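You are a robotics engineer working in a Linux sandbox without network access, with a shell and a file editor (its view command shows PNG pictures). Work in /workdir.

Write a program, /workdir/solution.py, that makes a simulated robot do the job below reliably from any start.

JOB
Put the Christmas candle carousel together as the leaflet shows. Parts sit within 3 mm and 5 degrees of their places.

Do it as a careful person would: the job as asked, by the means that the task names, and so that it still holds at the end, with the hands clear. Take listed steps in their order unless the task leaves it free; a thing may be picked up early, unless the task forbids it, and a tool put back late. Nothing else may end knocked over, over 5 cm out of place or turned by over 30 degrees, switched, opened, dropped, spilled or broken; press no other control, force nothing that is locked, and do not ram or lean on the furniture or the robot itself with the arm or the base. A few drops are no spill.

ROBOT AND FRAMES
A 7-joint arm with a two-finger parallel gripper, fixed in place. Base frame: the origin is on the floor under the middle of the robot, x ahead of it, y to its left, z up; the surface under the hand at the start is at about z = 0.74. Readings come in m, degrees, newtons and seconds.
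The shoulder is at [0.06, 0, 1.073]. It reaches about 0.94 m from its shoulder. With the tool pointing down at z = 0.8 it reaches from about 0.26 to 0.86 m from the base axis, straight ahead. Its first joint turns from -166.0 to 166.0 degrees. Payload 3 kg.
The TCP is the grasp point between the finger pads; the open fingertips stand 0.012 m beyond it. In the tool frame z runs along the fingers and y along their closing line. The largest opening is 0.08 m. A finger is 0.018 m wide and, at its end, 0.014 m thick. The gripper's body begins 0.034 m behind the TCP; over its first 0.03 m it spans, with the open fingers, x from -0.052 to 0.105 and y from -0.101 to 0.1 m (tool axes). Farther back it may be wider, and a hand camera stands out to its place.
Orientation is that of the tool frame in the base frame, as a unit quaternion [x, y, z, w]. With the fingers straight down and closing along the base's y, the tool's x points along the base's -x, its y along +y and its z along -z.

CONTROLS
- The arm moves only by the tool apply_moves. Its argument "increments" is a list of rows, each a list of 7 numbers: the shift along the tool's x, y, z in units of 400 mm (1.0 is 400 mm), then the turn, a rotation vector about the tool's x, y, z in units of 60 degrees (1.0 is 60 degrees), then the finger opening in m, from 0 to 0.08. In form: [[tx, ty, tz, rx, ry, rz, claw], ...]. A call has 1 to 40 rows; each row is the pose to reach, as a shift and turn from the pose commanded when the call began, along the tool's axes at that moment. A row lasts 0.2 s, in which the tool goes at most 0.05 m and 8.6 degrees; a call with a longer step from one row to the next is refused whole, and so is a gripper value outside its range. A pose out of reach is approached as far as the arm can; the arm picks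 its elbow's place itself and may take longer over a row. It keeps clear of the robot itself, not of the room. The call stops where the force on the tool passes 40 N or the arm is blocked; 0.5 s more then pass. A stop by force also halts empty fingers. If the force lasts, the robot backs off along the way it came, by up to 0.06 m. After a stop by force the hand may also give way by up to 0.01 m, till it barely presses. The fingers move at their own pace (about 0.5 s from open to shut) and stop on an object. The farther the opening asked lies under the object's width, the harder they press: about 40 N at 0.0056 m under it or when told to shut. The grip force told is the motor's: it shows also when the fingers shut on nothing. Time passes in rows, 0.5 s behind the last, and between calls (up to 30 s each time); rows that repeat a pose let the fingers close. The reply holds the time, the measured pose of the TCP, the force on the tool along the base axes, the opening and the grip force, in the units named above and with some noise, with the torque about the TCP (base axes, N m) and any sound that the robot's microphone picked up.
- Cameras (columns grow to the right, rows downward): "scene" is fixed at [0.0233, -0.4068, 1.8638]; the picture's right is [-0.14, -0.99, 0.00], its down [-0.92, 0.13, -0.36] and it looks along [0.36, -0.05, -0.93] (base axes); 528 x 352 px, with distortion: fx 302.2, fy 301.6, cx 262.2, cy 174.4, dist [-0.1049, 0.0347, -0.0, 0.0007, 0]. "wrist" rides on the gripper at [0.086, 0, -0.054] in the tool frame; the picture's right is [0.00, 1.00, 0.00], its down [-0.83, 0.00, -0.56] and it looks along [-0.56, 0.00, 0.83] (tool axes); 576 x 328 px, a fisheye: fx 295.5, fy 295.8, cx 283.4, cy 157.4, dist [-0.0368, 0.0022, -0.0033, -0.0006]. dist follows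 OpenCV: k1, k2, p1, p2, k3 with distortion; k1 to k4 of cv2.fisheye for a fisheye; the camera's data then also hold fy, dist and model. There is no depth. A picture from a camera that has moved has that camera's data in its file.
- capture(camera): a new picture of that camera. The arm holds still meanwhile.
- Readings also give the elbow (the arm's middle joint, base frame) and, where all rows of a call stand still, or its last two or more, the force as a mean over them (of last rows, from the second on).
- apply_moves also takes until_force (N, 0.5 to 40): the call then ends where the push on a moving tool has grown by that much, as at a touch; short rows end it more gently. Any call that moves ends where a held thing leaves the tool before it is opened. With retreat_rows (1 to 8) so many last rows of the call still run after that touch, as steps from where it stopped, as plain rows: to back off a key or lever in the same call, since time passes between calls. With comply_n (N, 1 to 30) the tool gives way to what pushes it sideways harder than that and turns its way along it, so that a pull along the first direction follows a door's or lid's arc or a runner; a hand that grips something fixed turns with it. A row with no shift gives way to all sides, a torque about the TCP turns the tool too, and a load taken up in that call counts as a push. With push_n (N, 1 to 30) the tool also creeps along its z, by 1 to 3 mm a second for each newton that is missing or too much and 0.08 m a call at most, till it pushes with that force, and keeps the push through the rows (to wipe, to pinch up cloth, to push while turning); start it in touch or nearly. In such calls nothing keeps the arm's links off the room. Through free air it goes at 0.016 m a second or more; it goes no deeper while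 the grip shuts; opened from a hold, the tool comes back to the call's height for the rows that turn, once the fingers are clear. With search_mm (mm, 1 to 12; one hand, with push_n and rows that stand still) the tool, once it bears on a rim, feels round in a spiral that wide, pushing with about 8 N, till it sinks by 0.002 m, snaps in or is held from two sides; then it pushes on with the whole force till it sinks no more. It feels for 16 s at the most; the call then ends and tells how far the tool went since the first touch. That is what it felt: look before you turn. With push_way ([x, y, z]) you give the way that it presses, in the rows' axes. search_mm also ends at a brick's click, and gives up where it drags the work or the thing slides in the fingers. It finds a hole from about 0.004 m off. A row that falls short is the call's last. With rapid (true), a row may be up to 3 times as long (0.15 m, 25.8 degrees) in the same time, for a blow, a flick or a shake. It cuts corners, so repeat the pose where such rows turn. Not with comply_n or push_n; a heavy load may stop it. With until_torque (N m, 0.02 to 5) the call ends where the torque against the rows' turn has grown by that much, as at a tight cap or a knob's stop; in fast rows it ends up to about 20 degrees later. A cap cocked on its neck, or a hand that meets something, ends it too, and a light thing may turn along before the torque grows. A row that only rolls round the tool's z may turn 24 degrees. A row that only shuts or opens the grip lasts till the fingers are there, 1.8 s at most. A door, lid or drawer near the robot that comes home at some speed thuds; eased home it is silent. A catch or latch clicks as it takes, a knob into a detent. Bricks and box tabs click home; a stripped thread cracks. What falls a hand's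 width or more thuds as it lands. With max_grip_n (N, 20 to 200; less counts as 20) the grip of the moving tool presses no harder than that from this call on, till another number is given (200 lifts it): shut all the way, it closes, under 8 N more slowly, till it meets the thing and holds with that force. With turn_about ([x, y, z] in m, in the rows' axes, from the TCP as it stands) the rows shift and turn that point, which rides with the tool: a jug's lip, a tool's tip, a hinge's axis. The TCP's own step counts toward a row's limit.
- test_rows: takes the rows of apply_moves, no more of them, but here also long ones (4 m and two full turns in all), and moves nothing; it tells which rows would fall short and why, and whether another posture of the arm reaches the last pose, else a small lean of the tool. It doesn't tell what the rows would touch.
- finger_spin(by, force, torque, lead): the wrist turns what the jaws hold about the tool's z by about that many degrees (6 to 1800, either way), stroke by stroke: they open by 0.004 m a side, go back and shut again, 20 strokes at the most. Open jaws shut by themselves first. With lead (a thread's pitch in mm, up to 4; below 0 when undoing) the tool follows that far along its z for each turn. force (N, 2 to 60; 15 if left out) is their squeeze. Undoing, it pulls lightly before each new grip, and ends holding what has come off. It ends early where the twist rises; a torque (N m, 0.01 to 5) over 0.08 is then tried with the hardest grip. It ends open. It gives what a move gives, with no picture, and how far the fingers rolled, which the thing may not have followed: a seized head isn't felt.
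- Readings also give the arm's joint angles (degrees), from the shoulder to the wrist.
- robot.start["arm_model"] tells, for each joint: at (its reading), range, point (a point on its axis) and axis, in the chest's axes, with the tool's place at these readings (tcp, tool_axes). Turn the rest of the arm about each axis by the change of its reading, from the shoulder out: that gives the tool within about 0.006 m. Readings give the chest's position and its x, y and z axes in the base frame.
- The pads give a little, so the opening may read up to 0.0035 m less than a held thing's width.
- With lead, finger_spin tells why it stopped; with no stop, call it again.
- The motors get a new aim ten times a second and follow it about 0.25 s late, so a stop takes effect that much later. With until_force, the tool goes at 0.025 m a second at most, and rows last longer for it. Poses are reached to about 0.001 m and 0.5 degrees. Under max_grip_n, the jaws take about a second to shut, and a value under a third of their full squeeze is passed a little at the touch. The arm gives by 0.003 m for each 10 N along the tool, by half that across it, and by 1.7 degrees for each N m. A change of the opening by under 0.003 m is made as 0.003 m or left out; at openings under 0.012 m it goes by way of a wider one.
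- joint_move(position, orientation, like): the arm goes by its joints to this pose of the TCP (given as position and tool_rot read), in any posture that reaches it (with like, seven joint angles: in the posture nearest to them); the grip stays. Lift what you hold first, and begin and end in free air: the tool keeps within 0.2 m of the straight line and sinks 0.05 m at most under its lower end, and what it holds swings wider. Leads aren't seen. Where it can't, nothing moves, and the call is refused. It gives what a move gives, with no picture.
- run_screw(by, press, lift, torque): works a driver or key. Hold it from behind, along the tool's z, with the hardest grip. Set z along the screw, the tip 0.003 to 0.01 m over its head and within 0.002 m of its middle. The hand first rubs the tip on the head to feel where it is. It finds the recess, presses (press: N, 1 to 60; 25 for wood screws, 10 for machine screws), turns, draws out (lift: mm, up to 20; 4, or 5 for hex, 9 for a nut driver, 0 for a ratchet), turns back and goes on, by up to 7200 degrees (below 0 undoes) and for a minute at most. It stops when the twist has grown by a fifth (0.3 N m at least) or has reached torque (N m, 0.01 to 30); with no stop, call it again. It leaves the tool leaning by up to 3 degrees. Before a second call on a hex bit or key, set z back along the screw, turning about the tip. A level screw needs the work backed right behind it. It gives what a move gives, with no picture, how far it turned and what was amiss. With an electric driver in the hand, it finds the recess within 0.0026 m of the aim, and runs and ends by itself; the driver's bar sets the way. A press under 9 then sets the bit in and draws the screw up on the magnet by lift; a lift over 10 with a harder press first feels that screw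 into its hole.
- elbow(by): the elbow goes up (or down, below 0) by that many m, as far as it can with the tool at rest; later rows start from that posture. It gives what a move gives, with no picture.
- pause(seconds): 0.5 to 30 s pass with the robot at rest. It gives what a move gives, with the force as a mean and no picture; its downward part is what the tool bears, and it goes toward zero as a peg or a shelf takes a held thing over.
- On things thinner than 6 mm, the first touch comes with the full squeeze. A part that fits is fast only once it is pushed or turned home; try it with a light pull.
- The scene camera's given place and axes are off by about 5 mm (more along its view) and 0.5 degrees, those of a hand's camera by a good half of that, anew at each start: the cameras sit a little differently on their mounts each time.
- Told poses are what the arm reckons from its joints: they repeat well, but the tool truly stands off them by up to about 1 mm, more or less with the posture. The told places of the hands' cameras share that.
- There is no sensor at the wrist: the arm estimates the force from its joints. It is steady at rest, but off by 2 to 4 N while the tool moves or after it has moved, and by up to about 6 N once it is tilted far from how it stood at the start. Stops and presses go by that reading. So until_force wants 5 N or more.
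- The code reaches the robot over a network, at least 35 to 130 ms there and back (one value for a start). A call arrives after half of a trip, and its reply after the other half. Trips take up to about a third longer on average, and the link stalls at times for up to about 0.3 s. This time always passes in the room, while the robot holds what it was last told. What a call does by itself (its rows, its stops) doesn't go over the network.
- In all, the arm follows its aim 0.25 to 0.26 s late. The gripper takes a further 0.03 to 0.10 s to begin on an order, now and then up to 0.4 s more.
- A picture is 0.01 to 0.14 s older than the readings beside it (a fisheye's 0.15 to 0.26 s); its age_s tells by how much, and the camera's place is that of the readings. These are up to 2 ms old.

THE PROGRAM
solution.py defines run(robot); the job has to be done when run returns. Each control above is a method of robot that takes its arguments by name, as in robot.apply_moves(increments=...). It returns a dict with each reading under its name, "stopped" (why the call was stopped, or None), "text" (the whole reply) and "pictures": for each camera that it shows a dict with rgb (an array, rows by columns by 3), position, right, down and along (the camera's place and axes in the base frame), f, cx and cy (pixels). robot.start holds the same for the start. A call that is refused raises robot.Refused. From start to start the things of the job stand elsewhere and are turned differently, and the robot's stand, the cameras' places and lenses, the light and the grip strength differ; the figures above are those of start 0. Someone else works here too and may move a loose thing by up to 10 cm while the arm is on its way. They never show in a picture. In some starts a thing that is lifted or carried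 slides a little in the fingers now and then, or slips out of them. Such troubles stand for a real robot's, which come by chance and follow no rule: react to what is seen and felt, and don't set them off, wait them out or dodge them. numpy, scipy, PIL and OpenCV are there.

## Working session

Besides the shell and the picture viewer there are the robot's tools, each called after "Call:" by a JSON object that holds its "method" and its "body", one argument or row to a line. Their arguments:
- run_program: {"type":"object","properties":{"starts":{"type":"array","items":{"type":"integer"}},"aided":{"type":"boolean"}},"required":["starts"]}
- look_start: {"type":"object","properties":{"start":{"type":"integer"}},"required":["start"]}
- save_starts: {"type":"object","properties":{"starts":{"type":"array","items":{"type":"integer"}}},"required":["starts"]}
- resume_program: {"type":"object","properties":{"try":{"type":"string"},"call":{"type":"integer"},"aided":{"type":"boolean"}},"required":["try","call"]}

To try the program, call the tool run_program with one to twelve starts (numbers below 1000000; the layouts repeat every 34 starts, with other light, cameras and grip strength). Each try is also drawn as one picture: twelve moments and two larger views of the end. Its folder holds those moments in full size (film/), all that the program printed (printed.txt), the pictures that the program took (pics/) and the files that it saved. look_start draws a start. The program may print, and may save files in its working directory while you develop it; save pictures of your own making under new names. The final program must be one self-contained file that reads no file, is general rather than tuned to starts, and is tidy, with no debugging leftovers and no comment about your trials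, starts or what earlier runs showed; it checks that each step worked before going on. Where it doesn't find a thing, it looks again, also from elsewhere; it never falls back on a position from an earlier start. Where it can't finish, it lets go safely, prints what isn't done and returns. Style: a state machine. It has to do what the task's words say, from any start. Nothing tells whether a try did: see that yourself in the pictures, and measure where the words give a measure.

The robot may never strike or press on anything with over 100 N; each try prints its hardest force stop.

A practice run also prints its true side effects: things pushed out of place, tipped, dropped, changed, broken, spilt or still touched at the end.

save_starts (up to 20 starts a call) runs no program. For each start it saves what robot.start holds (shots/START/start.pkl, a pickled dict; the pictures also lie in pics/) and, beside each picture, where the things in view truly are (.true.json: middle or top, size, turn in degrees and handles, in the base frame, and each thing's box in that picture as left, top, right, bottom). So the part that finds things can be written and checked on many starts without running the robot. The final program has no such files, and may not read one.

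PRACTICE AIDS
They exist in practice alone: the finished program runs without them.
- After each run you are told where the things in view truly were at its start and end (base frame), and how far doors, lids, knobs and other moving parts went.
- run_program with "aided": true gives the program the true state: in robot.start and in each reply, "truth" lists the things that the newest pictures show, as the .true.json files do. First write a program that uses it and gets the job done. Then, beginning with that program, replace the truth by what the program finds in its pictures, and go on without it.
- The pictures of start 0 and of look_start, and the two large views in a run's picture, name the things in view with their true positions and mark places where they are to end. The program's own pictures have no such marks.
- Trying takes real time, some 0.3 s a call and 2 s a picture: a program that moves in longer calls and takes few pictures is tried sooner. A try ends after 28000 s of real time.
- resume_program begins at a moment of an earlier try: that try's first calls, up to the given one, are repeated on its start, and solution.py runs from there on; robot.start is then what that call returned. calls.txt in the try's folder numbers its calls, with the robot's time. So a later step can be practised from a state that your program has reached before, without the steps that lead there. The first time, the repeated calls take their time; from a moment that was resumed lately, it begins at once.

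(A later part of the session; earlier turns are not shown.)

View /workdir/tmp/a.png

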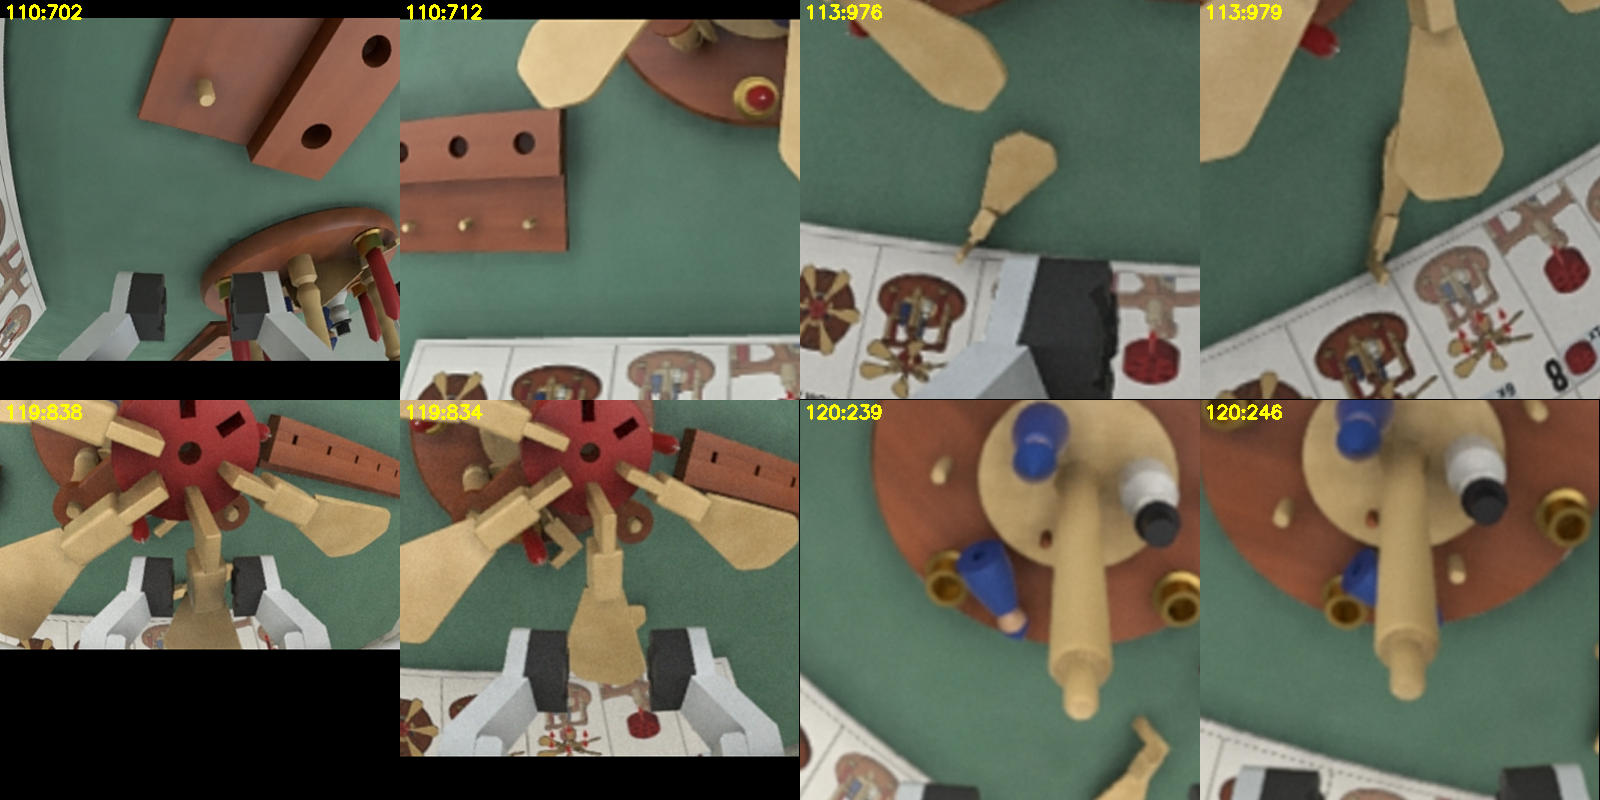

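```bash
cd /workdir && wc -l src/*.py && cat src/h_plan.py
```

```text
   100 src/a_head.py
   152 src/b_shape.py
   101 src/c_parts.py
   134 src/d_view.py
   175 src/e_fit.py
   225 src/f_find.py
   200 src/f_kit.py
   170 src/g_arm.py
   378 src/h_plan.py
   425 src/i_job.py
  2060 total
# ---------------------------------------------------------------- planning

# The tool's pose in the part's frame before and after the fingers shut, the part's width there, and a price.
Grip = namedtuple("Grip", "before after width cost")
# A part's pose in a seat or, with no seat, on the table.
Goal = namedtuple("Goal", "seat pose cost")
Plan = namedtuple("Plan", "cost part grip pick_joints seat goal goal_joints")
PLAY, STANDOFF, ARM_RADIUS = 10 * MM, 60 * MM, 70 * MM


def grips(spot, width, cost, azimuths=range(0, 360, 15), leans=(0, 15, -15, 30, -30, 45),
          frames=(np.eye(4),), rolls=(0,), pitch=0):
    """Grips at a spot (mm) in each frame.

    `rolls` are angles about its x axis that the shutting fingers put right; the table then tips the part by `pitch`."""
    result = []
    for frame, azimuth, lean, roll in itertools.product(frames, azimuths, leans, rolls):
        tool = pose(turn(Z, azimuth) @ spot * MM, hand_axes(azimuth, lean))
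        askew = pose(axes=turn(X, roll) @ turn(Y, pitch * (abs(roll) > 10)))
        result.append(Grip(frame @ askew @ tool, frame @ tool, width * MM, cost + (lean / 35) ** 2 + (roll / 16) ** 2))
    return result


def lying_grips(rise, height, width, frame=np.eye(4)):
    """Grips for a round part that lies with its x axis downward, `rise` mm above its middle line."""
    return (grips((-rise, 0, height), width, 1, (0,), (35, 45, 55, 70, 90), (frame,))
            + grips((rise, 0, height), width, 1, (180,), (-55, -65, -90, -110), (frame,)))


BLOCK, TAB = pose((22 * MM, 0, 6.8 * MM)), pose((0, 0, -16 * MM), turn(X, 180))
ROOT, WAIST = BLADE @ pose((15.6 * MM, 0, -2.1 * MM), turn(Y, -6)), BLADE @ pose((63 * MM, 0, 0), turn(X, 13))
GRIPS = {
    "turntable": grips((0, 0, 122), 16, 0),
    "singer": grips((0, 0, 46), 16, 0, leans=(0, 20, 35, 40, 45)),
    "snowman": grips((0, 0, 41), 17.6, 0, leans=(0, 20, 35, 40, 45)),
    "post": grips((0, 0, 97), 17.6, 0),
    "cross": grips((0, 0, 14), 13, 0, (0,), (0,), ring(38, 4)) + grips((0, 0, 16), 13, 1.5, (0, 180), (0, 15, -15), ring(38, 4)),
    "candle": grips((0, 0, 55), 13.6, 0),
    "hub": grips((0, 0, 17), 53.8, 0),
    "vane": [grip for height in (7, 9) for grip in grips((0, 0, height), 11.6, (height - 7) / 4, (0,), (0, 10, -10), (BLOCK,),
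                                                         (0, 7, -7, 14, -14, 19, 25, 30), 3.5)],
}

# All grips, with those that serve only to lay a part down elsewhere.
ALL_GRIPS = GRIPS | {
    "turntable": GRIPS["turntable"] + grips((0, 0, 75), 16, 1, (0, 15, -15), (50, 56, 62, 106)),
    "singer": GRIPS["singer"] + grips((0, 0, 46), 16, 1, leans=(-15, -30)) + lying_grips(9, 46, 16),
    "snowman": GRIPS["snowman"] + grips((0, 0, 41), 17.6, 1, leans=(-15, -30)) + lying_grips(7.5, 41, 17.6),
    "post": GRIPS["post"] + lying_grips(7.5, 97, 17.6) + lying_grips(7.5, -10, 19.6, UPENDED),
    "candle": GRIPS["candle"] + lying_grips(9.5, 58, 13.6) + lying_grips(9.5, -14, 13.6, UPENDED),
    "hub": GRIPS["hub"] + grips((0, 0, 22), 53.8, 1, leans=(35, -55))
    + grips((0, 0, -1), 53.8, 1, (0, 180), (35, -55), (UPENDED,)),
    "vane": GRIPS["vane"] + grips((0, 0, 8), 11.6, 0.5, (0, 180), (0, 10, -10, 22, -22, 34, -34), (BLOCK,), (0, 10, -10, 20, 30))
    + grips((0, 0, 7), 13.2, 0.5, (0, 180), (0, 15, -15), [BLOCK @ pose(axes=turn(X, roll)) for roll in (90, -90)], (0, 14, -14))
    + grips((0, 0, 14.4), 39.9, 1, (90, 270), (0,), (ROOT,))
    + grips((0, 0, 16.9), 39.9, 2, (90, 270), (20, -20, 38, -38), (ROOT,))
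    + grips((0, 0, 0), 9.6, 0.5, (90, 270), (0, 20, -20, 40, 55, 62, 68), (TAB,))
    + grips((0, 0, 10.7), 9.6, 1.5, (0, 180), (0,),
            [pose((0, 0, -13 * MM), turn(X, roll) @ turn(Z, 90)) for roll in (90, -90)], (11, -11)),
}

# Fingers that only flank a vane's blade where it narrows, and so can draw it along the table.
LOOSE_GRIPS = [grip for height in (5, 6, 7, 8, 9)
               for grip in grips((0, 0, height), 30.5, height / 2, (0, 180), (0, 18, -18, 30, -30, 40, -40, 50), (WAIST,))]

# The rests in which a part may be let go on the table, with prices.
RELEASES = {"cross": {(0, 0, 0): 0}} | {name: {(0, 0, 0): 0, falls[0]: 20} for name, falls in FALLS.items()} | {
    "vane": {(-25, 12, 1): 0, (-18, 12, 1): 0.3, (-50, 12, 1): 1, (-8, 10, 1): 1.5, (20, 12, 1): 2, (38, 14, 1): 3,
             (-70, 17, 1): 2, (-82, 19, 1): 3.5, (-90, 12, 1): 6, (172, 0, 1): 20},
}


def skin(xs, ys, zs, spacing):
    """Points on the faces of a box; sizes in mm."""
    grid = np.stack(np.meshgrid(*(np.linspace(a, b, 2 + int(abs(b - a) / spacing)) for a, b in (xs, ys, zs))), -1)
    outer = np.ones(grid.shape[:3], bool)
    outer[1:-1, 1:-1, 1:-1] = False
    return grid[outer] * MM


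FINGER_POINTS = np.vstack([skin((-9, 9), (0, 14), (-10, 12), 6), skin((-10, 10), (6, 20), (-20, -14), 7),
                           skin((-10, 10), (10, 27), (-34, -25), 7)])
HAND_POINTS = np.vstack([skin((-21, 21), (-101, 101), (-60, -34), 9), skin((-31, 31), (-102, 102), (-100, -68), 12),
                         skin((-52, -20), (-16, 16), (-82, -46), 9), skin((72, 106), (-15, 15), (-90, -53), 9),
                         skin((30, 72), (-15, 15), (-100, -78), 12), skin((-44, 44), (-90, 44), (-210, -106), 14)])
BALL_POINTS = unit(skin((-1, 1), (-1, 1), (-1, 1), 1.5))
SIGHT = np.linspace(0.2, 0.9, 12)[:, None]


class Relief:
    """The heights of all that stands on the table, grown sideways by each of several margins."""

    CELL, MARGINS, COSTS = 2 * MM, np.array([2, 4, 8, 20]) * MM, np.array([np.inf, 3.0, 1.0, 0.25, 0.0])

    def __init__(self, bodies, table):
        self.corner = table.min(0) - 0.05
        self.size = ((table.max(0) + 0.05 - self.corner) / self.CELL).astype(int)
        heights = np.full(self.size, TABLE, np.float32)
        edges = [place(body.pose, body.shape.points) for body in bodies]
        self.edges = KDTree(np.vstack([np.zeros((0, 3)), *edges]))
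        for body, points in zip(bodies, edges):
            low, high = np.transpose(self.cells(np.array([points.min(0), points.max(0)])))
            cells, eye = pixel_grid(low, high + 1, 1), body.centre + 100 * Z
            rays = unit(np.insert(self.corner + cells * self.CELL, 2, TABLE, 1) - eye)
            heights[tuple(cells.T)] = np.maximum(heights[tuple(cells.T)], eye[2] + rays[:, 2] * cast([body], eye, rays)[0])
        self.maps = [cv2.dilate(heights, cv2.getStructuringElement(cv2.MORPH_ELLIPSE, (2 * round(margin / self.CELL) + 1,) * 2))
                     for margin in self.MARGINS]

    def cells(self, points):
        cells = np.clip((points[..., :2] - self.corner) / self.CELL + 0.5, 0, self.size - 1).astype(int)
        return cells[..., 0], cells[..., 1]

    def cost(self, points, headroom=1.0):
        """The price of each set of points for coming near things; `headroom` is the share of a margin needed above them."""
        cells = self.cells(points)
        return self.COSTS[sum((points[..., 2] - heights[cells]).min(-1) > max(MM, headroom * margin)
                              for heights, margin in zip(self.maps, self.MARGINS))]

    def arm_cost(self, kinematics, joints):
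        """Like cost, for a chain of balls round the wrist and forearm; slim things count by their distance from the centres."""
        _, points, axes = kinematics.forward(joints)
        elbow, wrist = points[:, 3], points[:, 5]
        centres = np.stack([points[:, 6] - 0.1 * axes[:, 6], wrist + 0.065 * axes[:, 5], wrist - 0.065 * axes[:, 5],
                            *(wrist + share * (elbow - wrist) for share in (0, 0.15, 0.3, 0.5, 0.7))], 1)
        gaps = self.edges.query(centres, distance_upper_bound=2 * ARM_RADIUS)[0].min(1) - ARM_RADIUS
        return np.maximum(self.COSTS[np.searchsorted(self.MARGINS, gaps)],
                          self.cost((centres[:, :, None] + ARM_RADIUS * BALL_POINTS).reshape(len(joints), -1, 3)))


def placed(tools, points):
    return points @ tools[:, :3, :3].transpose(0, 2, 1) + tools[:, None, :3, 3]


def finger_points(openings):
    finger = FINGER_POINTS + np.reshape(openings, (-1, 1, 1)) / 2 * Y
    return np.concatenate([finger, finger * (1, -1, 1)], 1)


def clearance(body, point):
    """How far a body is from a point, seen from above."""
    return np.linalg.norm((place(body.pose, body.shape.points) - point)[:, :2], axis=1).min()


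def stand_off(tool):
    """The pose from which the open fingers slide down along their pads to this one."""
    return shifted(tool, STANDOFF * unit(Z - tool[2, 1] * tool[:3, 1]))


class Planner:
    """Chooses parts, grips, seats and ways so that the arm is at ease and keeps clear of things."""

    SPIN_COST, DETOUR_COST, HIGH_COST = 1.0, 3.5, 5.0
    ELBOW_ROOM, BASE_REACH = 0.25, (0.425, 0.712)

    def __init__(self, kinematics, bench):
        self.kinematics, self.bench = kinematics, bench
        self.mishaps = []

    def relief(self, without=(), extra=()):
        return Relief([body for body in (*self.bench.bodies, *extra) if body not in without], self.bench.table)

    def rate(self, relief, tools, openings):
        """The price of each tool pose, and the posture in which the arm stands off from it."""
        _, first, back = np.unique(np.round(tools.reshape(-1, 16) + 0.1234567, 4), axis=0, return_index=True, return_inverse=True)
        tools, openings = tools[first], openings[first]
        costs, joints = np.full(len(tools), np.inf), np.zeros((len(tools), 7))
        for part in np.array_split(np.flatnonzero(tools[:, 2, 2] < -0.3), 1 + len(tools) // 300):
            costs[part] = (relief.cost(placed(tools[part], finger_points(openings[part])), 0)
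                           + relief.cost(placed(tools[part], HAND_POINTS), 0.5))
        free = np.flatnonzero(np.isfinite(costs))
        if len(free):
            low, low_strain = self.kinematics.postures(tools[free])
            above = np.array([stand_off(tool) for tool in tools[free]])
            joints[free], strain = self.kinematics.solve(above, low, 16)
            strain = np.maximum(strain, low_strain)
            costs[free] += strain + np.maximum(0, strain - 3) ** 2 + relief.arm_cost(self.kinematics, low)
            costs[free[np.isinf(relief.cost(placed(above, HAND_POINTS), 0.5))]] = np.inf
        return (costs + self.wariness(tools))[back], joints[back]

    def wariness(self, tools):
        """A price on poses like those at which things have gone wrong again and again."""
        repeats = sum(np.exp(-np.sum(((tools - mishap) / (0.5, 0.5, 0.5, 0.15)) ** 2, (1, 2))) for mishap in self.mishaps)
        return 2 * np.maximum(0, repeats - 0.7)

    def rate_picks(self, part, choices, without=(), extra=()):
        """Like rate, for grips on a part that lies on the table; the camera should see the part on the way."""
        before, after, widths, prices = map(np.array, zip(*choices))
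        relief, tools = self.relief([part, *without], extra), settled(part) @ before
        costs, joints = self.rate(relief, tools, widths + PLAY)
        if part.pose[2, 2] > 0.98:
            # A vane that stands in its rack jams there if the fingers roll it.
            costs[np.abs(before - after).max((1, 2)) > 0.01] = np.inf
        sight = placed(tools, SIGHT * (0.086, 0, -0.054)) + SIGHT * STANDOFF * Z
        return costs + prices + 3 * (relief.cost(sight) > 1), joints

    def rate_goals(self, goals, choices, without):
        """Like rate, for each goal and each grip."""
        _, after, widths, _ = map(np.array, zip(*choices))
        tools = np.concatenate([goal.pose @ after for goal in goals])
        costs, joints = self.rate(self.relief(without), tools, np.tile(widths + PLAY, len(goals)))
        return costs.reshape(len(goals), -1) + [[goal.cost] for goal in goals], joints

    def best(self, parts, goals, choices):
        """The cheapest plan to bring one of some like parts to one of the goals."""
        goal_costs, goal_joints = self.rate_goals(goals, choices, parts if len(parts) == 1 else ())
        plans = []
        for part in parts:
            pick_costs, pick_joints = self.rate_picks(part, choices) if part in self.bench.bodies else (0.0, [None])
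            costs = goal_costs + pick_costs
            goal, grip = np.unravel_index(costs.argmin(), costs.shape)
            plans.append(Plan(costs.min(), part, choices[grip], pick_joints[grip], *goals[goal][:2], goal_joints[costs.argmin()]))
        return cheapest(plans)

    def turn_costs(self, name, frame, seats):
        """For each seat of the turntable or hub, and each 15 degrees of its turn: how much dearer it is to fill than at best."""
        relief = self.relief(self.bench.stack(self.bench.named(name)[0]), [Body(name, SHAPES[name], frame)])
        first = ROTOR[name][0]
        _, after, widths, prices = map(np.array, zip(*GRIPS[first.names[-1]]))
        tools = np.concatenate([frame @ turned @ first.frame @ after for turned in ring(0, 24)])
        costs = np.minimum(20, (self.rate(relief, tools, np.tile(widths + PLAY, 24))[0].reshape(24, -1) + prices).min(1))
        return np.array([np.roll(costs, -round(heading(seat.frame[:3, 0]) / 15)) for seat in seats]) - costs.min()

    def spin_for(self, seats):
        """By how many degrees to turn the turntable so that a figure's seat is easy to reach."""
        costs = self.turn_costs("turntable", self.bench.carrier(seats[0]).pose, seats)
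        turns = wrap(15.0 * np.arange(24))
        best = np.argmin(np.minimum(costs, self.SPIN_COST).sum(0) + np.abs(turns) / 2000)
        return turns[best] if costs[:, 0].min() > self.SPIN_COST else 0.0

    def base_shift(self):
        """The roomiest shift that brings all candle cups of the base within easy reach; zero if there is no need."""
        base = self.bench.named("base")[0]
        inward = (self.kinematics.shoulder - base.position) * (1, 1, 0)
        excess = np.linalg.norm(inward) - np.clip(np.linalg.norm(inward), *self.BASE_REACH)
        if excess == 0 or all(seat in self.bench.seated for seat in CUPS):
            return np.zeros(3)
        fixed = self.bench.named("leaflet", "vane rack", "post rack")
        shifts = [(excess + 0.012 * np.sign(excess)) * (unit(inward) + side * np.cross(Z, unit(inward)))
                  for side in (0, 0.25, -0.25, 0.5, -0.5)]
        return max(shifts, key=lambda shift: min([0.125] + [clearance(body, base.position + shift) for body in fixed]))

    def seat_goals(self, seats):
        name, carrier = seats[0].names[0], self.bench.carrier(seats[0])
        turns = ring(0, 360 // seats[0].period)
        costs = np.zeros(len(turns))
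        if name in ROTOR:
            later = self.turn_costs(name, carrier.pose @ seats[0].frame, ROTOR[name])
            costs = np.minimum(later, self.SPIN_COST if name == "turntable" else np.inf).sum(0)
        return [Goal(seat, carrier.pose @ seat.frame @ turned, cost)
                for seat in seats for turned, cost in zip(turns, costs - costs.min())]

    def table_goals(self, part):
        """Poses for a part at the roomiest spot in easy reach."""
        table, site = self.bench.table, self.bench.named("base")[0].position + self.base_shift()
        spots = np.insert(pixel_grid(table.min(0), table.max(0), 0.02), 2, TABLE, 1)
        spots = spots[np.linalg.norm(spots - site, axis=1) > self.ELBOW_ROOM + 0.02]
        others = np.vstack([place(body.pose, body.shape.points[::9]) for body in self.bench.bodies if body is not part])
        room = np.minimum(KDTree(others[:, :2]).query(spots[:, :2])[0], inset(table, spots))
        reach = np.linalg.norm((spots - self.kinematics.shoulder)[:, :2], axis=1)
        way = np.linalg.norm(spots - part.centre, axis=1)
        spot = spots[np.argmax(np.minimum(room, 0.13) - 1.5 * (reach - 0.5) ** 2 - 0.03 * way)]
        frames = [(turned @ resting(part.shape, *rest), cost)
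                  for turned in ring(0, 12) for rest, cost in RELEASES.get(part.name, {(0, 0, 0): 0.0}).items()]
        return [Goal(None, shifted(frame, (spot - place(frame, part.shape.centre)) * (1, 1, 0)), cost) for frame, cost in frames]

    def pick_costs(self, part, without=(), extra=()):
        return self.rate_picks(part, ALL_GRIPS[part.name], without, extra)[0]

    def lay_aside(self, part):
        handy = [ALL_GRIPS[part.name][number] for number in np.argsort(self.pick_costs(part))[:20]]
        return self.best([part], self.table_goals(part), handy)

    def remedies(self, part):
        """Plans for a part that is hard to grip: to draw it nearer, or to lay aside what keeps the hand from it."""
        hindering = sorted(self.bench.loose(*GRIPS), key=lambda other: np.linalg.norm(other.centre - part.centre))[1:9]
        least = self.pick_costs(part, hindering).min()
        if part.name == "vane" and least > self.HIGH_COST:
            drawn = shifted(settled(part), 0.07 * unit(part.pose[:3, 0] * (1, 1, 0)))
            yield self.best([part], [Goal(None, drawn, 0.0)], LOOSE_GRIPS)
        for other in hindering[::-1]:
            rest = [body for body in hindering if body is not other]
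            if self.pick_costs(part, rest).min() <= least + 3.5:
                hindering = rest
        yield from map(self.lay_aside, hindering)

    def detour(self, part):
        """The first step toward a handier place for a part."""
        plan = self.lay_aside(part)
        if plan.cost > self.HIGH_COST:
            plan = cheapest([plan] + [other._replace(cost=other.cost + self.HIGH_COST) for other in self.remedies(part)])
        return plan._replace(cost=plan.cost + self.DETOUR_COST)

    def fill(self, seats, names):
        """The plan for the next of these seats; a part that cannot go straight there makes a detour."""
        goals, parts = self.seat_goals(seats), self.bench.loose(*names)
        plan = cheapest(self.best(self.bench.loose(name), goals, GRIPS[name]) for name in names)
        if plan.cost < self.HIGH_COST:
            return plan
        seat_cost, detour = self.rate_goals(goals, GRIPS[plan.part.name], parts)[0].min(), cheapest(map(self.detour, parts))
        return detour if detour.cost + seat_cost < plan.cost else plan

    def crowded(self, part):
        """Whether a part lies in the base's way, or will be too near the carousel to be gripped when its turn comes."""
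        shift = self.base_shift()
        carousel = Body("carousel", carousel_shape(part.name), shifted(self.bench.named("base")[0].pose, shift))
        if np.linalg.norm(part.centre - carousel.position) > self.ELBOW_ROOM:
            return False
        return (shift.any() and clearance(part, carousel.position) < 0.115
                or self.pick_costs(part, extra=[carousel]).min() > self.pick_costs(part).min() + 3)

    def way_out(self, tool, load, opening):
        """The roomiest level shift that takes a held part out from under other things; zero if nothing is above it."""
        relief, points = self.relief(), place(tool, np.vstack([load, finger_points(opening)[0, ::2], HAND_POINTS[::5]]))
        best, most = np.zeros(3), -np.inf
        if np.isfinite(relief.cost(points[:len(load)])):
            return best
        for bearing in range(0, 360, 15):
            shifts = np.arange(0.005, 0.15, 0.005)[:, None, None] * toward(bearing)
            for last in np.flatnonzero(relief.cost(points + shifts) < 1)[:1]:
                swept = np.vstack(points + shifts[:last + 1])
                room = min(body.shape.distance(local(body.pose, swept))[0].min() for body in self.bench.bodies) - 0.1 * MM * last
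                if room > most:
                    best, most = shifts[last, 0], room
        log("WAYOUT", best / MM, most / MM)
        return best

    def ladder(self, relief, points, tool, joints):
        """Poses with postures that lead straight up from a tool pose or, if that strains the arm, toward its middle reach."""
        shoulder, rungs = self.kinematics.shoulder, [(tool, joints)]
        easings = np.array(list(itertools.product((0, 0.015, 0.035), (0, 0.25))))
        while tool[2, 3] < TABLE + 0.42:
            outward = (tool[:3, 3] - 0.2 * tool[:3, 2] - shoulder) * (1, 1, 0)
            aside, upright = unit(0.48 * unit(outward) - outward), spin_of(swing(tool[:3, 2], -Z))
            tools = np.array([pose(tool[:3, 3] + 0.04 * Z + shift * aside, spin(share * upright) @ tool[:3, :3])
                              for shift, share in easings])
            postures, strain = self.kinematics.solve(tools, [joints] * len(tools), 12)
            costs = strain + easings @ (30, 2)
            costs[1:] += 4 * relief.cost(placed(tools[1:], points) - 0.02 * Z)
            costs[np.abs(postures - joints).max(1) > 30] = np.inf
            if np.isinf(costs.min()):
                break
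            tool, joints = tools[costs.argmin()], postures[costs.argmin()]
            rungs.append((tool, joints))
        return rungs

    def raised(self, tool, joints):
        """A posture with the hand drawn in and high above the table, at the bearing of a tool pose."""
        bearing = heading(tool[:3, 3] - self.kinematics.shoulder)
        return np.clip(bearing - joints[2], -155, 155), -12, joints[2], 113, 0, 77, joints[6]

    def route(self, start, end, load, floor):
        """Poses up from the start, poses with postures between which the joints swing clear, and poses down to the end."""
        relief, points = self.relief(), np.vstack([HAND_POINTS, finger_points(0.08)[0], finger_points(0.02)[0], load])
        ladders = [self.ladder(relief, points, *start), self.ladder(relief, points, *end)]
        best, least = None, np.inf
        for detour, height in itertools.product((False, True), np.arange(floor, TABLE + 0.46, 0.04)):
            up, down = (rungs[:1 + sum(tool[2, 3] < height for tool, _ in rungs)] for rungs in ladders)
            stops = [up[-1], down[-1]]
            if detour:
                high = [self.raised(*stop) for stop in stops]
                stops[1:1] = zip(self.kinematics.forward(high)[0], np.array(high))
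            path = np.vstack([np.linspace(first[1], second[1], 40) for first, second in zip(stops, stops[1:])])
            nearness = relief.cost(placed(self.kinematics.forward(path)[0], points), 2).max()
            cost = 4 * nearness + 0.3 * relief.arm_cost(self.kinematics, path).max() + 0.5 * detour + height - floor
            if cost < least:
                best, least = ([tool for tool, _ in up], stops, [tool for tool, _ in down[::-1]]), cost
            if cost < 0.5:
                break
        if least > 5:
            raise Trouble("the arm finds no clear way")
        log("route", least, len(best[1])) if least > 0.5 else 0
        return best


def cheapest(plans):
    return min(plans, key=lambda plan: plan.cost)
```

```bash
cd /workdir && cat src/i_job.py
```

```text
# ---------------------------------------------------------------- the job

# How far a part usually lies off its hold: mm along, and degrees about, the camera's heading, the closing line and the vertical.
HOLD_SLACKS = {name: slack for names, slack in (
    (("singer", "snowman"), (0.08, 0.3, 0.6, 0.7, 0.03, 0.5)),
    (("post", "candle"), (0.6, 0.3, 0.6, 0.7, 0.03, 0.5)),
    (("turntable", "cross", "hub"), (0.6, 0.3, 0.8, 0.7, 1.2, 0.5)),
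    (("vane",), (0.15, 0.3, 1.2, 0.7, 0.4, 0.7)),
) for name in names}


class Job:
    """A state machine: each state is a method that returns the next one."""

    PATIENCE, ROUNDS = 8, 80
    # Where each try at a seat aims, in mm along and across the camera's view.
    NUDGES = ((0, 0), (0, 0), (0.8, 0), (-0.8, 0), (1.7, 0), (-1.7, 0), (0, 0.7), (0, -0.7), (2.7, 0), (-2.7, 0))

    def __init__(self, robot):
        self.robot, self.arm = robot, Arm(robot)
        self.scene = View(robot.start["pictures"]["scene"])
        self.bench = Bench(table_top([self.scene]))
        self.planner = Planner(self.arm.kinematics, self.bench)
        self.mount = inverse(self.arm.tool) @ View.told(robot.start["pictures"]["wrist"])
        self.centred = False
        self.plan = self.held = self.gripped = None
        self.pokes = self.rounds = 0
        self.destination = self.arm.tool
        self.random = np.random.default_rng(0)

    @property
    def troubles(self):
        """How often things went wrong since a part was last seated."""
        return len(self.planner.mishaps)

    def run(self, state):
        while state:
            try:
                state = state()
            except (Trouble, self.robot.Refused, ValueError, IndexError) as trouble:
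                print(f"{state.__name__}: {trouble}")
                log(__import__("traceback").format_exc()[-700:]) if isinstance(trouble, (ValueError, IndexError)) else 0
                self.planner.mishaps.append(self.destination)
                state = None if state == self.finish else self.finish if self.troubles > self.PATIENCE + 3 else self.recover
        for step in STEPS:
            count = sum(seat not in self.bench.seated for seat in step)
            if count:
                print(f"Not done: {count} x {' or '.join(step[0].names)} on the {step[0].carrier}")

    # ---- looking

    def look(self):
        self.arm.rest()
        picture = self.robot.capture(camera="wrist")["pictures"]["wrist"]
        margin = 1.5 if self.bench.bodies else 4
        view = View(picture, self.arm.tool @ self.mount, self.arm.tool, self.arm.opening, margin, self.bench.table)
        if self.held is not None:
            self.check_grip()
            view.hand.append(Body(self.plan.part.name, self.plan.part.shape, view.tool @ self.held))
        return view

    def overlook(self, point, yaw=0):
        """A view of a point on the table from high above."""
        shoulder, height = self.arm.kinematics.shoulder, 0.39 if self.held is None else 0.47
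        bearing, distance = heading(point[:2] - shoulder[:2]), np.linalg.norm(point[:2] - shoulder[:2])
        for limit in (0.56, 0.5, 0.44):
            radius = np.clip(distance, 0.44, limit) if yaw else np.clip(distance - 0.12, 0.33, limit)
            lean = -20 if yaw else np.clip(np.degrees(np.arctan2(distance - radius, height)) - 29, -22, 15)
            axes = hand_axes(bearing + yaw, lean)
            eye = shoulder * (1, 1, 0) + radius * toward(bearing) + (TABLE + height) * Z
            tool = pose(eye - axes @ self.mount[:3, 3], axes)
            joints, strain = self.arm.kinematics.postures([tool])
            if np.isfinite(strain[0]):
                break
        self.travel(tool, joints[0], TABLE + 0.29)
        return self.look()

    def look_round(self, point, spread=0.13):
        left = np.cross(Z, unit(point * (1, 1, 0)))
        return [self.overlook(point + side * left + self.jitter()) for side in (-spread, spread)]

    def tour(self):
        """Views of the whole table."""
        table = self.bench.table
        middle, along = table.mean(0), unit(max(np.diff(table, axis=0), key=np.linalg.norm))
        back = along[::-1] * (1, -1) * np.sign(along[::-1] * (1, -1) @ middle)
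        front, left = middle + back * ((table - middle) @ back).min(), back[::-1] * (-1, 1)
        stations = ((0.3, 0.14, 0), (0.42, 0.38, 0), (0.14, 0.38, 0), (-0.14, 0.38, 0), (-0.42, 0.38, 0),
                    (-0.3, 0.14, 0), (-0.1, 0.22, -85), (0.1, 0.22, 85))
        return [self.overlook(front + side * left + depth * back + self.jitter()[:2], yaw) for side, depth, yaw in stations]

    def jitter(self):
        """Makes a repeated look come from elsewhere."""
        return self.random.uniform(-0.025, 0.025, 3) * min(self.troubles, 3)

    def expect(self, views, body):
        if not self.bench.locate(views, body):
            if body in self.bench.loose(*GRIPS):
                self.bench.bodies.remove(body)
            raise Trouble(f"the {body.name} is not where it was")

    def check_grip(self):
        if self.held is not None and self.arm.opening < 0.4 * self.plan.grip.width:
            self.held = self.bench.in_hand = None
            raise Trouble(f"the {self.plan.part.name} has left the fingers")

    def slipping(self):
        """Whether the fingers have closed in on a thinner place of the part."""
        return self.arm.opening < self.plan.grip.width - 0.8 * MM

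    def measure_hold(self, view):
        """Finds how the part lies in the fingers now. One view tells little of depth, so a slide has to be plain."""
        load = view.hand[-1]
        expected, best, slid = view.tool @ self.gripped, load.pose, False
        upright = pose(view.tool[:3, 3], hand_axes(heading(view.tool[:3, 1]) - 90))
        quality = max(0.2, agreement([view], load, self.bench.bodies))
        usual = np.multiply(HOLD_SLACKS[load.name], (1, 1 if self.centred else 7, 1, 1, 1, 1))
        slides = [(drop, (0.6, 0.3, 2, 0.7, 0.3, 0.5), 2, 0.12 + drop / 600) for drop in range(0, 40, 4)]
        notes = [quality] #dev
        for drop, slack, tries, doubt in [(0, usual, 1, 0.02), *slides, (0, (3, 0.5, 3, 2, 6, 1), 8, 0.16)]:
            if quality + doubt < 0.9:
                load.expect(shifted(expected, -drop * MM * Z), slack, upright)
                result = refit([view], load, self.bench.bodies, 0.75, tries) - doubt
                notes.append(result + doubt) #dev
                if result > quality:
                    best, quality, slid = load.pose, result, slack is not usual
        notes = [notes[0], (notes + [0])[1], max([0] + notes[2:12]), (notes + [0] * 13)[12]] #dev
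        load.pose = best
        change = inverse(view.tool) @ best @ inverse(self.held)
        log("hold", change[:3, 3] / MM, np.degrees(spin_of(change)), np.array(notes + [slid]), 'foot', (change @ self.held - self.held)[:3, 3] / MM, self.arm.opening / MM)
        if not self.centred and quality > 0.7:
            # The fingers centre what they hold, so a sideways offset is the camera's.
            centring, self.centred = pose(-change[1, 3] * Y), True
            self.mount, change = centring @ self.mount, centring @ change
        self.held = change @ self.held
        if slid:
            self.gripped = self.held
        self.plan.part.pose = load.pose = view.tool @ self.held

    # ---- moving

    def load(self):
        """Points of the held part in the tool's frame."""
        return np.zeros((0, 3)) if self.held is None else place(self.held, self.plan.part.shape.points[::5])

    def travel(self, goal, joints, floor=TABLE + 0.12):
        self.destination = goal
        for _ in range(5):
            up, stops, down = self.planner.route((self.arm.aim, self.arm.joints), (goal, joints), self.load(), floor)
            self.arm.move(*up[1:])
            if self.arm.swing(stops):
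                return self.arm.move(*down[1:], until_force=15)
        raise Trouble("the arm does not take the postures foreseen")

    def target(self, height=0.0):
        """The tool's pose with the held part that high above its goal."""
        goal = self.plan.goal
        if self.plan.seat:
            return self.bench.carrier(self.plan.seat).pose @ shifted(goal, height * Z) @ inverse(self.held)
        return shifted(goal, height * Z) @ inverse(self.held)

    def height(self):
        return (self.arm.tool - self.target())[2, 3]

    def lower(self, height, step, force):
        """Goes straight down to that height above the goal, or till the part bears on something."""
        way = self.target(height)[2, 3] - self.arm.aim[2, 3]
        if way < 0:
            self.arm.glide(shifted(self.arm.aim, way * Z), step=step, until_force=force)
        log("lower", force, (self.arm.tool - self.target())[:3, 3] / MM, self.arm.force, bool(self.arm.stopped))

    def let_go(self):
        self.arm.fingers(max(self.arm.opening, self.plan.grip.width) + PLAY, 3)
        self.plan.part.pose, self.held, self.bench.in_hand = self.arm.tool @ self.held, None, None
        self.bench.bodies.append(self.plan.part)
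        self.arm.move(stand_off(self.arm.aim), step=0.015)

    def shove(self, body, grip, motions):
        """Grips a thing where it stands and takes it, with all that is on it, through some motions; all in its own frame."""
        above = stand_off(body.pose @ grip)
        self.arm.fingers(0.04)
        self.travel(above, self.arm.kinematics.postures([above])[0][0])
        self.expect([self.look()], body)
        self.arm.move(body.pose @ grip, until_force=10)
        self.arm.fingers(0.014, 4)
        if self.arm.opening > 0.026:
            raise Trouble(f"the fingers missed the {body.name}")
        self.arm.move(*(body.pose @ motion @ grip for motion in motions), step=0.006)
        self.arm.fingers(0.034, 3)
        self.arm.move(stand_off(self.arm.aim), step=0.015)
        self.bench.move(body, body.pose @ motions[-1] @ inverse(body.pose))
        self.expect([self.look()], body)
        return self.choose

    def adopt(self, plan):
        if np.isinf(plan.cost):
            raise Trouble(f"there is no way to handle the {plan.part.name}")
        self.plan, self.pokes = plan, 0
        if plan.seat:
            self.plan = plan._replace(goal=inverse(self.bench.carrier(plan.seat).pose) @ plan.goal)
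        log("PLAN", plan.part.name, plan.part.centre, plan.cost, 'seat' if plan.seat else 'TABLE', plan.grip.after[:3, 3] / MM, 'lean', np.degrees(np.arcsin(-0.999 * plan.grip.after[2, 0])), 'roll', apart(plan.grip.before, plan.grip.after)[1], plan.pick_joints, plan.goal_joints)
        return self.approach if self.held is None else self.carry

    def find_again(self, part):
        self.bench.bodies.remove(part)
        self.bench.review(self.look_round(part.centre))
        log("found", [(body.centre, Rotation.from_matrix(body.pose[:3, :3]).as_euler("xyz", True).round()) for body in self.bench.bodies[-1:]])
        return self.choose

    # ---- states

    def survey(self):
        """Finds the table and all on it, and fits the camera's place on the hand."""
        bench, shoulder = self.bench, self.arm.kinematics.shoulder[:2]
        views = [self.overlook(shoulder + 0.48 * unit(bench.table.mean(0) - shoulder))]
        bench.table = table_top([self.scene] + views)
        views += self.tour()
        bench.table = table_top(views)
        for view in views:
            view.table = bench.table
        for _ in range(2):
            bench.bodies = []
            bench.seek(views)
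            standing = [body for body in bench.named("base", *GRIPS) if body.name != "vane" and body.pose[2, 2] > 0.99]
            for body in standing:
                spot = pose((*body.position[:2], 0), turn(Z, heading(body.pose[:3, 0])))
                body.expect(spot @ resting(body.shape, *RESTS[body.name][0]), (5, 5, 0.01, 0.01, 0.01, 8))
            self.mount = self.mount @ fit(views, standing, bench.bodies, (5, 3, 2), (4, 4, 4, 0.5, 0.5, 0.5))
        log("survey", len(bench.bodies), self.mount[:3, 3] / MM, min(agreement(views, b, bench.bodies) for b in bench.bodies))
        return self.choose

    def choose(self):
        """Makes room where that is needed, and otherwise plans the next part of the leaflet."""
        bench, planner, seats = self.bench, self.planner, self.bench.open_seats()
        self.rounds += 1
        if self.troubles > self.PATIENCE or self.rounds > self.ROUNDS:
            return self.finish
        if not seats:
            return self.inspect
        names = [name for name in seats[0].names if bench.loose(name)]
        if not names or not bench.named(seats[0].carrier):
            raise Trouble(f"not in sight: {', '.join(bench.missing())}")
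        for part in filter(planner.crowded, bench.loose(*GRIPS)):
            plan = planner.detour(part)
            if np.isfinite(plan.cost) and self.troubles < 4:
                return self.adopt(plan)
        if planner.base_shift().any() and self.troubles < 4:
            return self.pull
        if seats[0] in ROTOR["turntable"] and planner.spin_for(seats):
            return self.spin
        return self.adopt(planner.fill(seats, names))

    def pull(self):
        """Slides the base into easy reach by an empty candle cup."""
        base, shoulder = self.bench.named("base")[0], self.arm.kinematics.shoulder
        cups = [seat.frame for seat in CUPS if seat not in self.bench.seated]
        cup = min(cups, key=lambda frame: np.linalg.norm((base.pose @ frame)[:3, 3] - shoulder))
        log("PULL", self.planner.base_shift() / MM)
        return self.shove(base, cup @ pose(0.018 * Z, hand_axes(180)), [pose(self.planner.base_shift() @ base.pose[:3, :3])])

    def spin(self):
        """Turns the turntable by its shaft till an empty peg faces the arm."""
        turntable, degrees = self.bench.named("turntable")[0], self.planner.spin_for(self.bench.open_seats())
        outward = heading(-local(turntable.pose, self.arm.kinematics.shoulder))
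        log("SPIN", degrees)
        return self.shove(turntable, pose(0.128 * Z, hand_axes(outward + 45 - degrees / 2)),
                          [pose(axes=turn(Z, share * degrees)) for share in (0.5, 1)])

    def approach(self):
        """Looks at the part from close by and sets the open fingers round it."""
        part, grip = self.plan.part, self.plan.grip
        planned = settled(part) @ grip.before
        self.arm.fingers(grip.width + PLAY)
        self.travel(stand_off(planned), self.plan.pick_joints)
        views = [self.look()]
        self.expect(views, part)
        tool = settled(part) @ grip.before
        if np.any(np.greater(apart(planned, tool), (0.01, 10))):
            return self.choose
        self.arm.move(stand_off(tool))
        self.arm.move(tool, step=0.01, until_force=10)
        self.expect(views + [self.look()], part)
        distance, bend = apart(tool, settled(part) @ grip.before)
        if distance > 0.01 or bend > 20:
            raise Trouble(f"the {part.name} does not lie as it seemed to")
        if distance > 1.5 * MM:
            self.arm.move(settled(part) @ grip.before, step=0.003, until_force=10)
        return self.draw if any(grip is loose for loose in LOOSE_GRIPS) else self.pick

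    def draw(self):
        """Draws a vane along the table till the hand can reach it."""
        self.arm.fingers(self.plan.grip.width, 3)
        way = (self.plan.goal - self.plan.part.pose)[:3, 3] * (1, 1, 0)
        self.arm.move(shifted(self.arm.aim, way), step=0.006, until_force=10)
        self.arm.fingers(self.plan.grip.width + PLAY, 3)
        self.arm.move(stand_off(self.arm.aim), step=0.015)
        return self.find_again(self.plan.part)

    def pick(self):
        """Grips the part, only lightly while it may wedge against the table, lifts it and sees how it lies in the fingers."""
        part, grip = self.plan.part, self.plan.grip
        self.arm.fingers(0, 4, LIGHT_SQUEEZE)
        offset = inverse(self.arm.tool) @ settled(part) @ grip.before
        log("grasp", self.arm.opening / MM, offset[:3, 3] / MM, np.degrees(spin_of(offset)), self.arm.force)
        if not max(0.4 * grip.width, grip.width - 4 * MM) < self.arm.opening < grip.width + 6 * MM:
            raise Trouble(f"the fingers missed the {part.name}")
        self.held = self.gripped = pose(offset[:3, 3] * (1, 0, 1), spin(spin_of(offset) * Y)) @ inverse(grip.after)
        self.plan = self.plan._replace(grip=grip._replace(width=min(grip.width, self.arm.opening)))
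        self.bench.bodies.remove(part)
        self.bench.in_hand = part.name
        self.arm.move(shifted(self.arm.aim, 0.05 * Z), step=0.01, max_grip_n=FULL_SQUEEZE)
        self.measure_hold(self.look())
        way = self.planner.way_out(self.arm.aim, self.load(), self.arm.opening)
        if way.any():
            self.arm.move(shifted(self.arm.aim, way), step=0.005, until_force=8)
        return self.carry

    def carry(self):
        goal = self.target(0.045 + self.plan.seat.depth if self.plan.seat else 0.04)
        self.travel(goal, self.arm.kinematics.solve([goal], [self.plan.goal_joints], 16)[0][0])
        return self.align if self.plan.seat else self.set_down

    def align(self):
        """Comes down to just above the seat, comparing the held part with the carrier on the way."""
        seat = self.plan.seat
        for gap in (8 * MM, 3 * MM):
            view = self.look()
            if self.slipping():
                raise Trouble(f"the {self.plan.part.name} is slipping out")
            self.expect([view], self.bench.carrier(seat))
            self.measure_hold(view)
            ahead = turn(Z, heading(self.arm.tool[:3, 1]) - 90)
            goal = shifted(self.target(seat.depth + gap), ahead @ (*self.NUDGES[self.pokes], 0) * MM)
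            if apart(self.arm.aim, goal)[1] > 20:
                raise Trouble(f"the {self.plan.part.name} or its seat has turned")
            above = shifted(goal, max(0, self.arm.aim[2, 3] - goal[2, 3]) * Z)
            self.arm.move(above, goal, step=0.01, degrees=4, rest=1, until_force=12)
        return self.push

    def push(self):
        """Feels whether the part enters, and only then presses it home."""
        depth = self.plan.seat.depth
        self.lower(depth - 8 * MM, 1.2 * MM, 6)
        if self.height() < depth - 4.5 * MM:
            for force, gap in ((7, 0.8 * MM), (16, 2.8 * MM)):
                self.lower(-force * 0.5 * MM, 2 * MM, force)
                if self.height() < gap:
                    return self.release
        self.pokes += 1
        self.arm.move(shifted(self.arm.aim, (depth + 0.02 - self.height()) * Z), step=0.006)
        if self.pokes == len(self.NUDGES):
            raise Trouble(f"the {self.plan.part.name} does not go in")
        return self.align

    def release(self):
        """Lets go and sees whether the part sits."""
        seat, part = self.plan.seat, self.plan.part
        self.let_go()
        part.pose, self.bench.seated[seat] = self.bench.carrier(seat).pose @ self.plan.goal, part
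        views = [self.look()]
        self.bench.locate(views, part if part.name in ROTOR else self.bench.carrier(seat))
        if not self.bench.confirm(views, seat):
            raise Trouble(f"the {part.name} does not plainly sit")
        if seat.carrier != "hub":
            # The base stands on the table, so a height that it seems to have is the camera's error.
            self.mount = shifted(self.mount, 0.4 * (self.bench.named("base")[0].position[2] - TABLE) * Z)
        log("SEATED", part.name, "pokes", self.pokes, self.mount[2, 3] / MM)
        self.planner.mishaps.clear()
        return self.choose

    def set_down(self):
        self.measure_hold(self.look())
        self.arm.move(self.target(self.height()), step=0.01)
        self.lower(0, 2 * MM, 6)
        self.let_go()
        return self.find_again(self.plan.part)

    def recover(self):
        """Backs away and looks at how things are now, near by at first and then all over the table."""
        self.arm.rest()
        spot = self.arm.tool[:3, 3]
        self.check_grip()
        if self.held is None and self.arm.claw < self.arm.opening + MM:
            self.arm.fingers(self.arm.opening + PLAY / 2, 3)
        if spot[2] < TABLE + 0.25:
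            self.arm.glide(stand_off(self.arm.aim), step=0.015)
        if not self.bench.bodies:
            return self.survey
        self.bench.review(self.look_round(spot))
        if self.bench.missing() or self.troubles % 3 == 0:
            views = self.tour()
            for seat in self.bench.open_seats():
                for part in self.bench.loose(*seat.names):
                    self.bench.bodies.remove(part)
            self.bench.review(views)
        return self.choose if self.held is None else self.reconsider

    def reconsider(self):
        """Plans anew with the part in the hand; where the hold is in doubt, the part is laid down, to be gripped afresh."""
        part, seats = self.plan.part, self.bench.open_seats()
        self.measure_hold(self.look())
        hold = [Grip(inverse(self.held), inverse(self.held), self.plan.grip.width, 0.0)]
        plan = None
        if seats and part.name in seats[0].names and self.troubles < 3 and self.pokes < len(self.NUDGES) and not self.slipping():
            plan = self.planner.best([part], self.planner.seat_goals(seats), hold)
        if plan is None or np.isinf(plan.cost):
            plan = self.planner.best([part], self.planner.table_goals(part), hold)
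        return self.adopt(plan)

    def inspect(self):
        self.bench.review(self.look_round(self.bench.named("base")[0].centre, 0.2))
        return self.choose if self.bench.open_seats() else self.finish

    def finish(self):
        """Puts down whatever is still held and lifts the hand clear."""
        if self.held is not None:
            self.arm.glide(shifted(self.arm.aim, (TABLE - self.arm.aim[2, 3]) * Z), step=0.004, until_force=6)
            self.let_go()
        while self.arm.tool[2, 3] < TABLE + 0.27:
            self.arm.move(stand_off(self.arm.aim))


def run(robot):
    job = Job(robot)
    job.run(job.survey)
```

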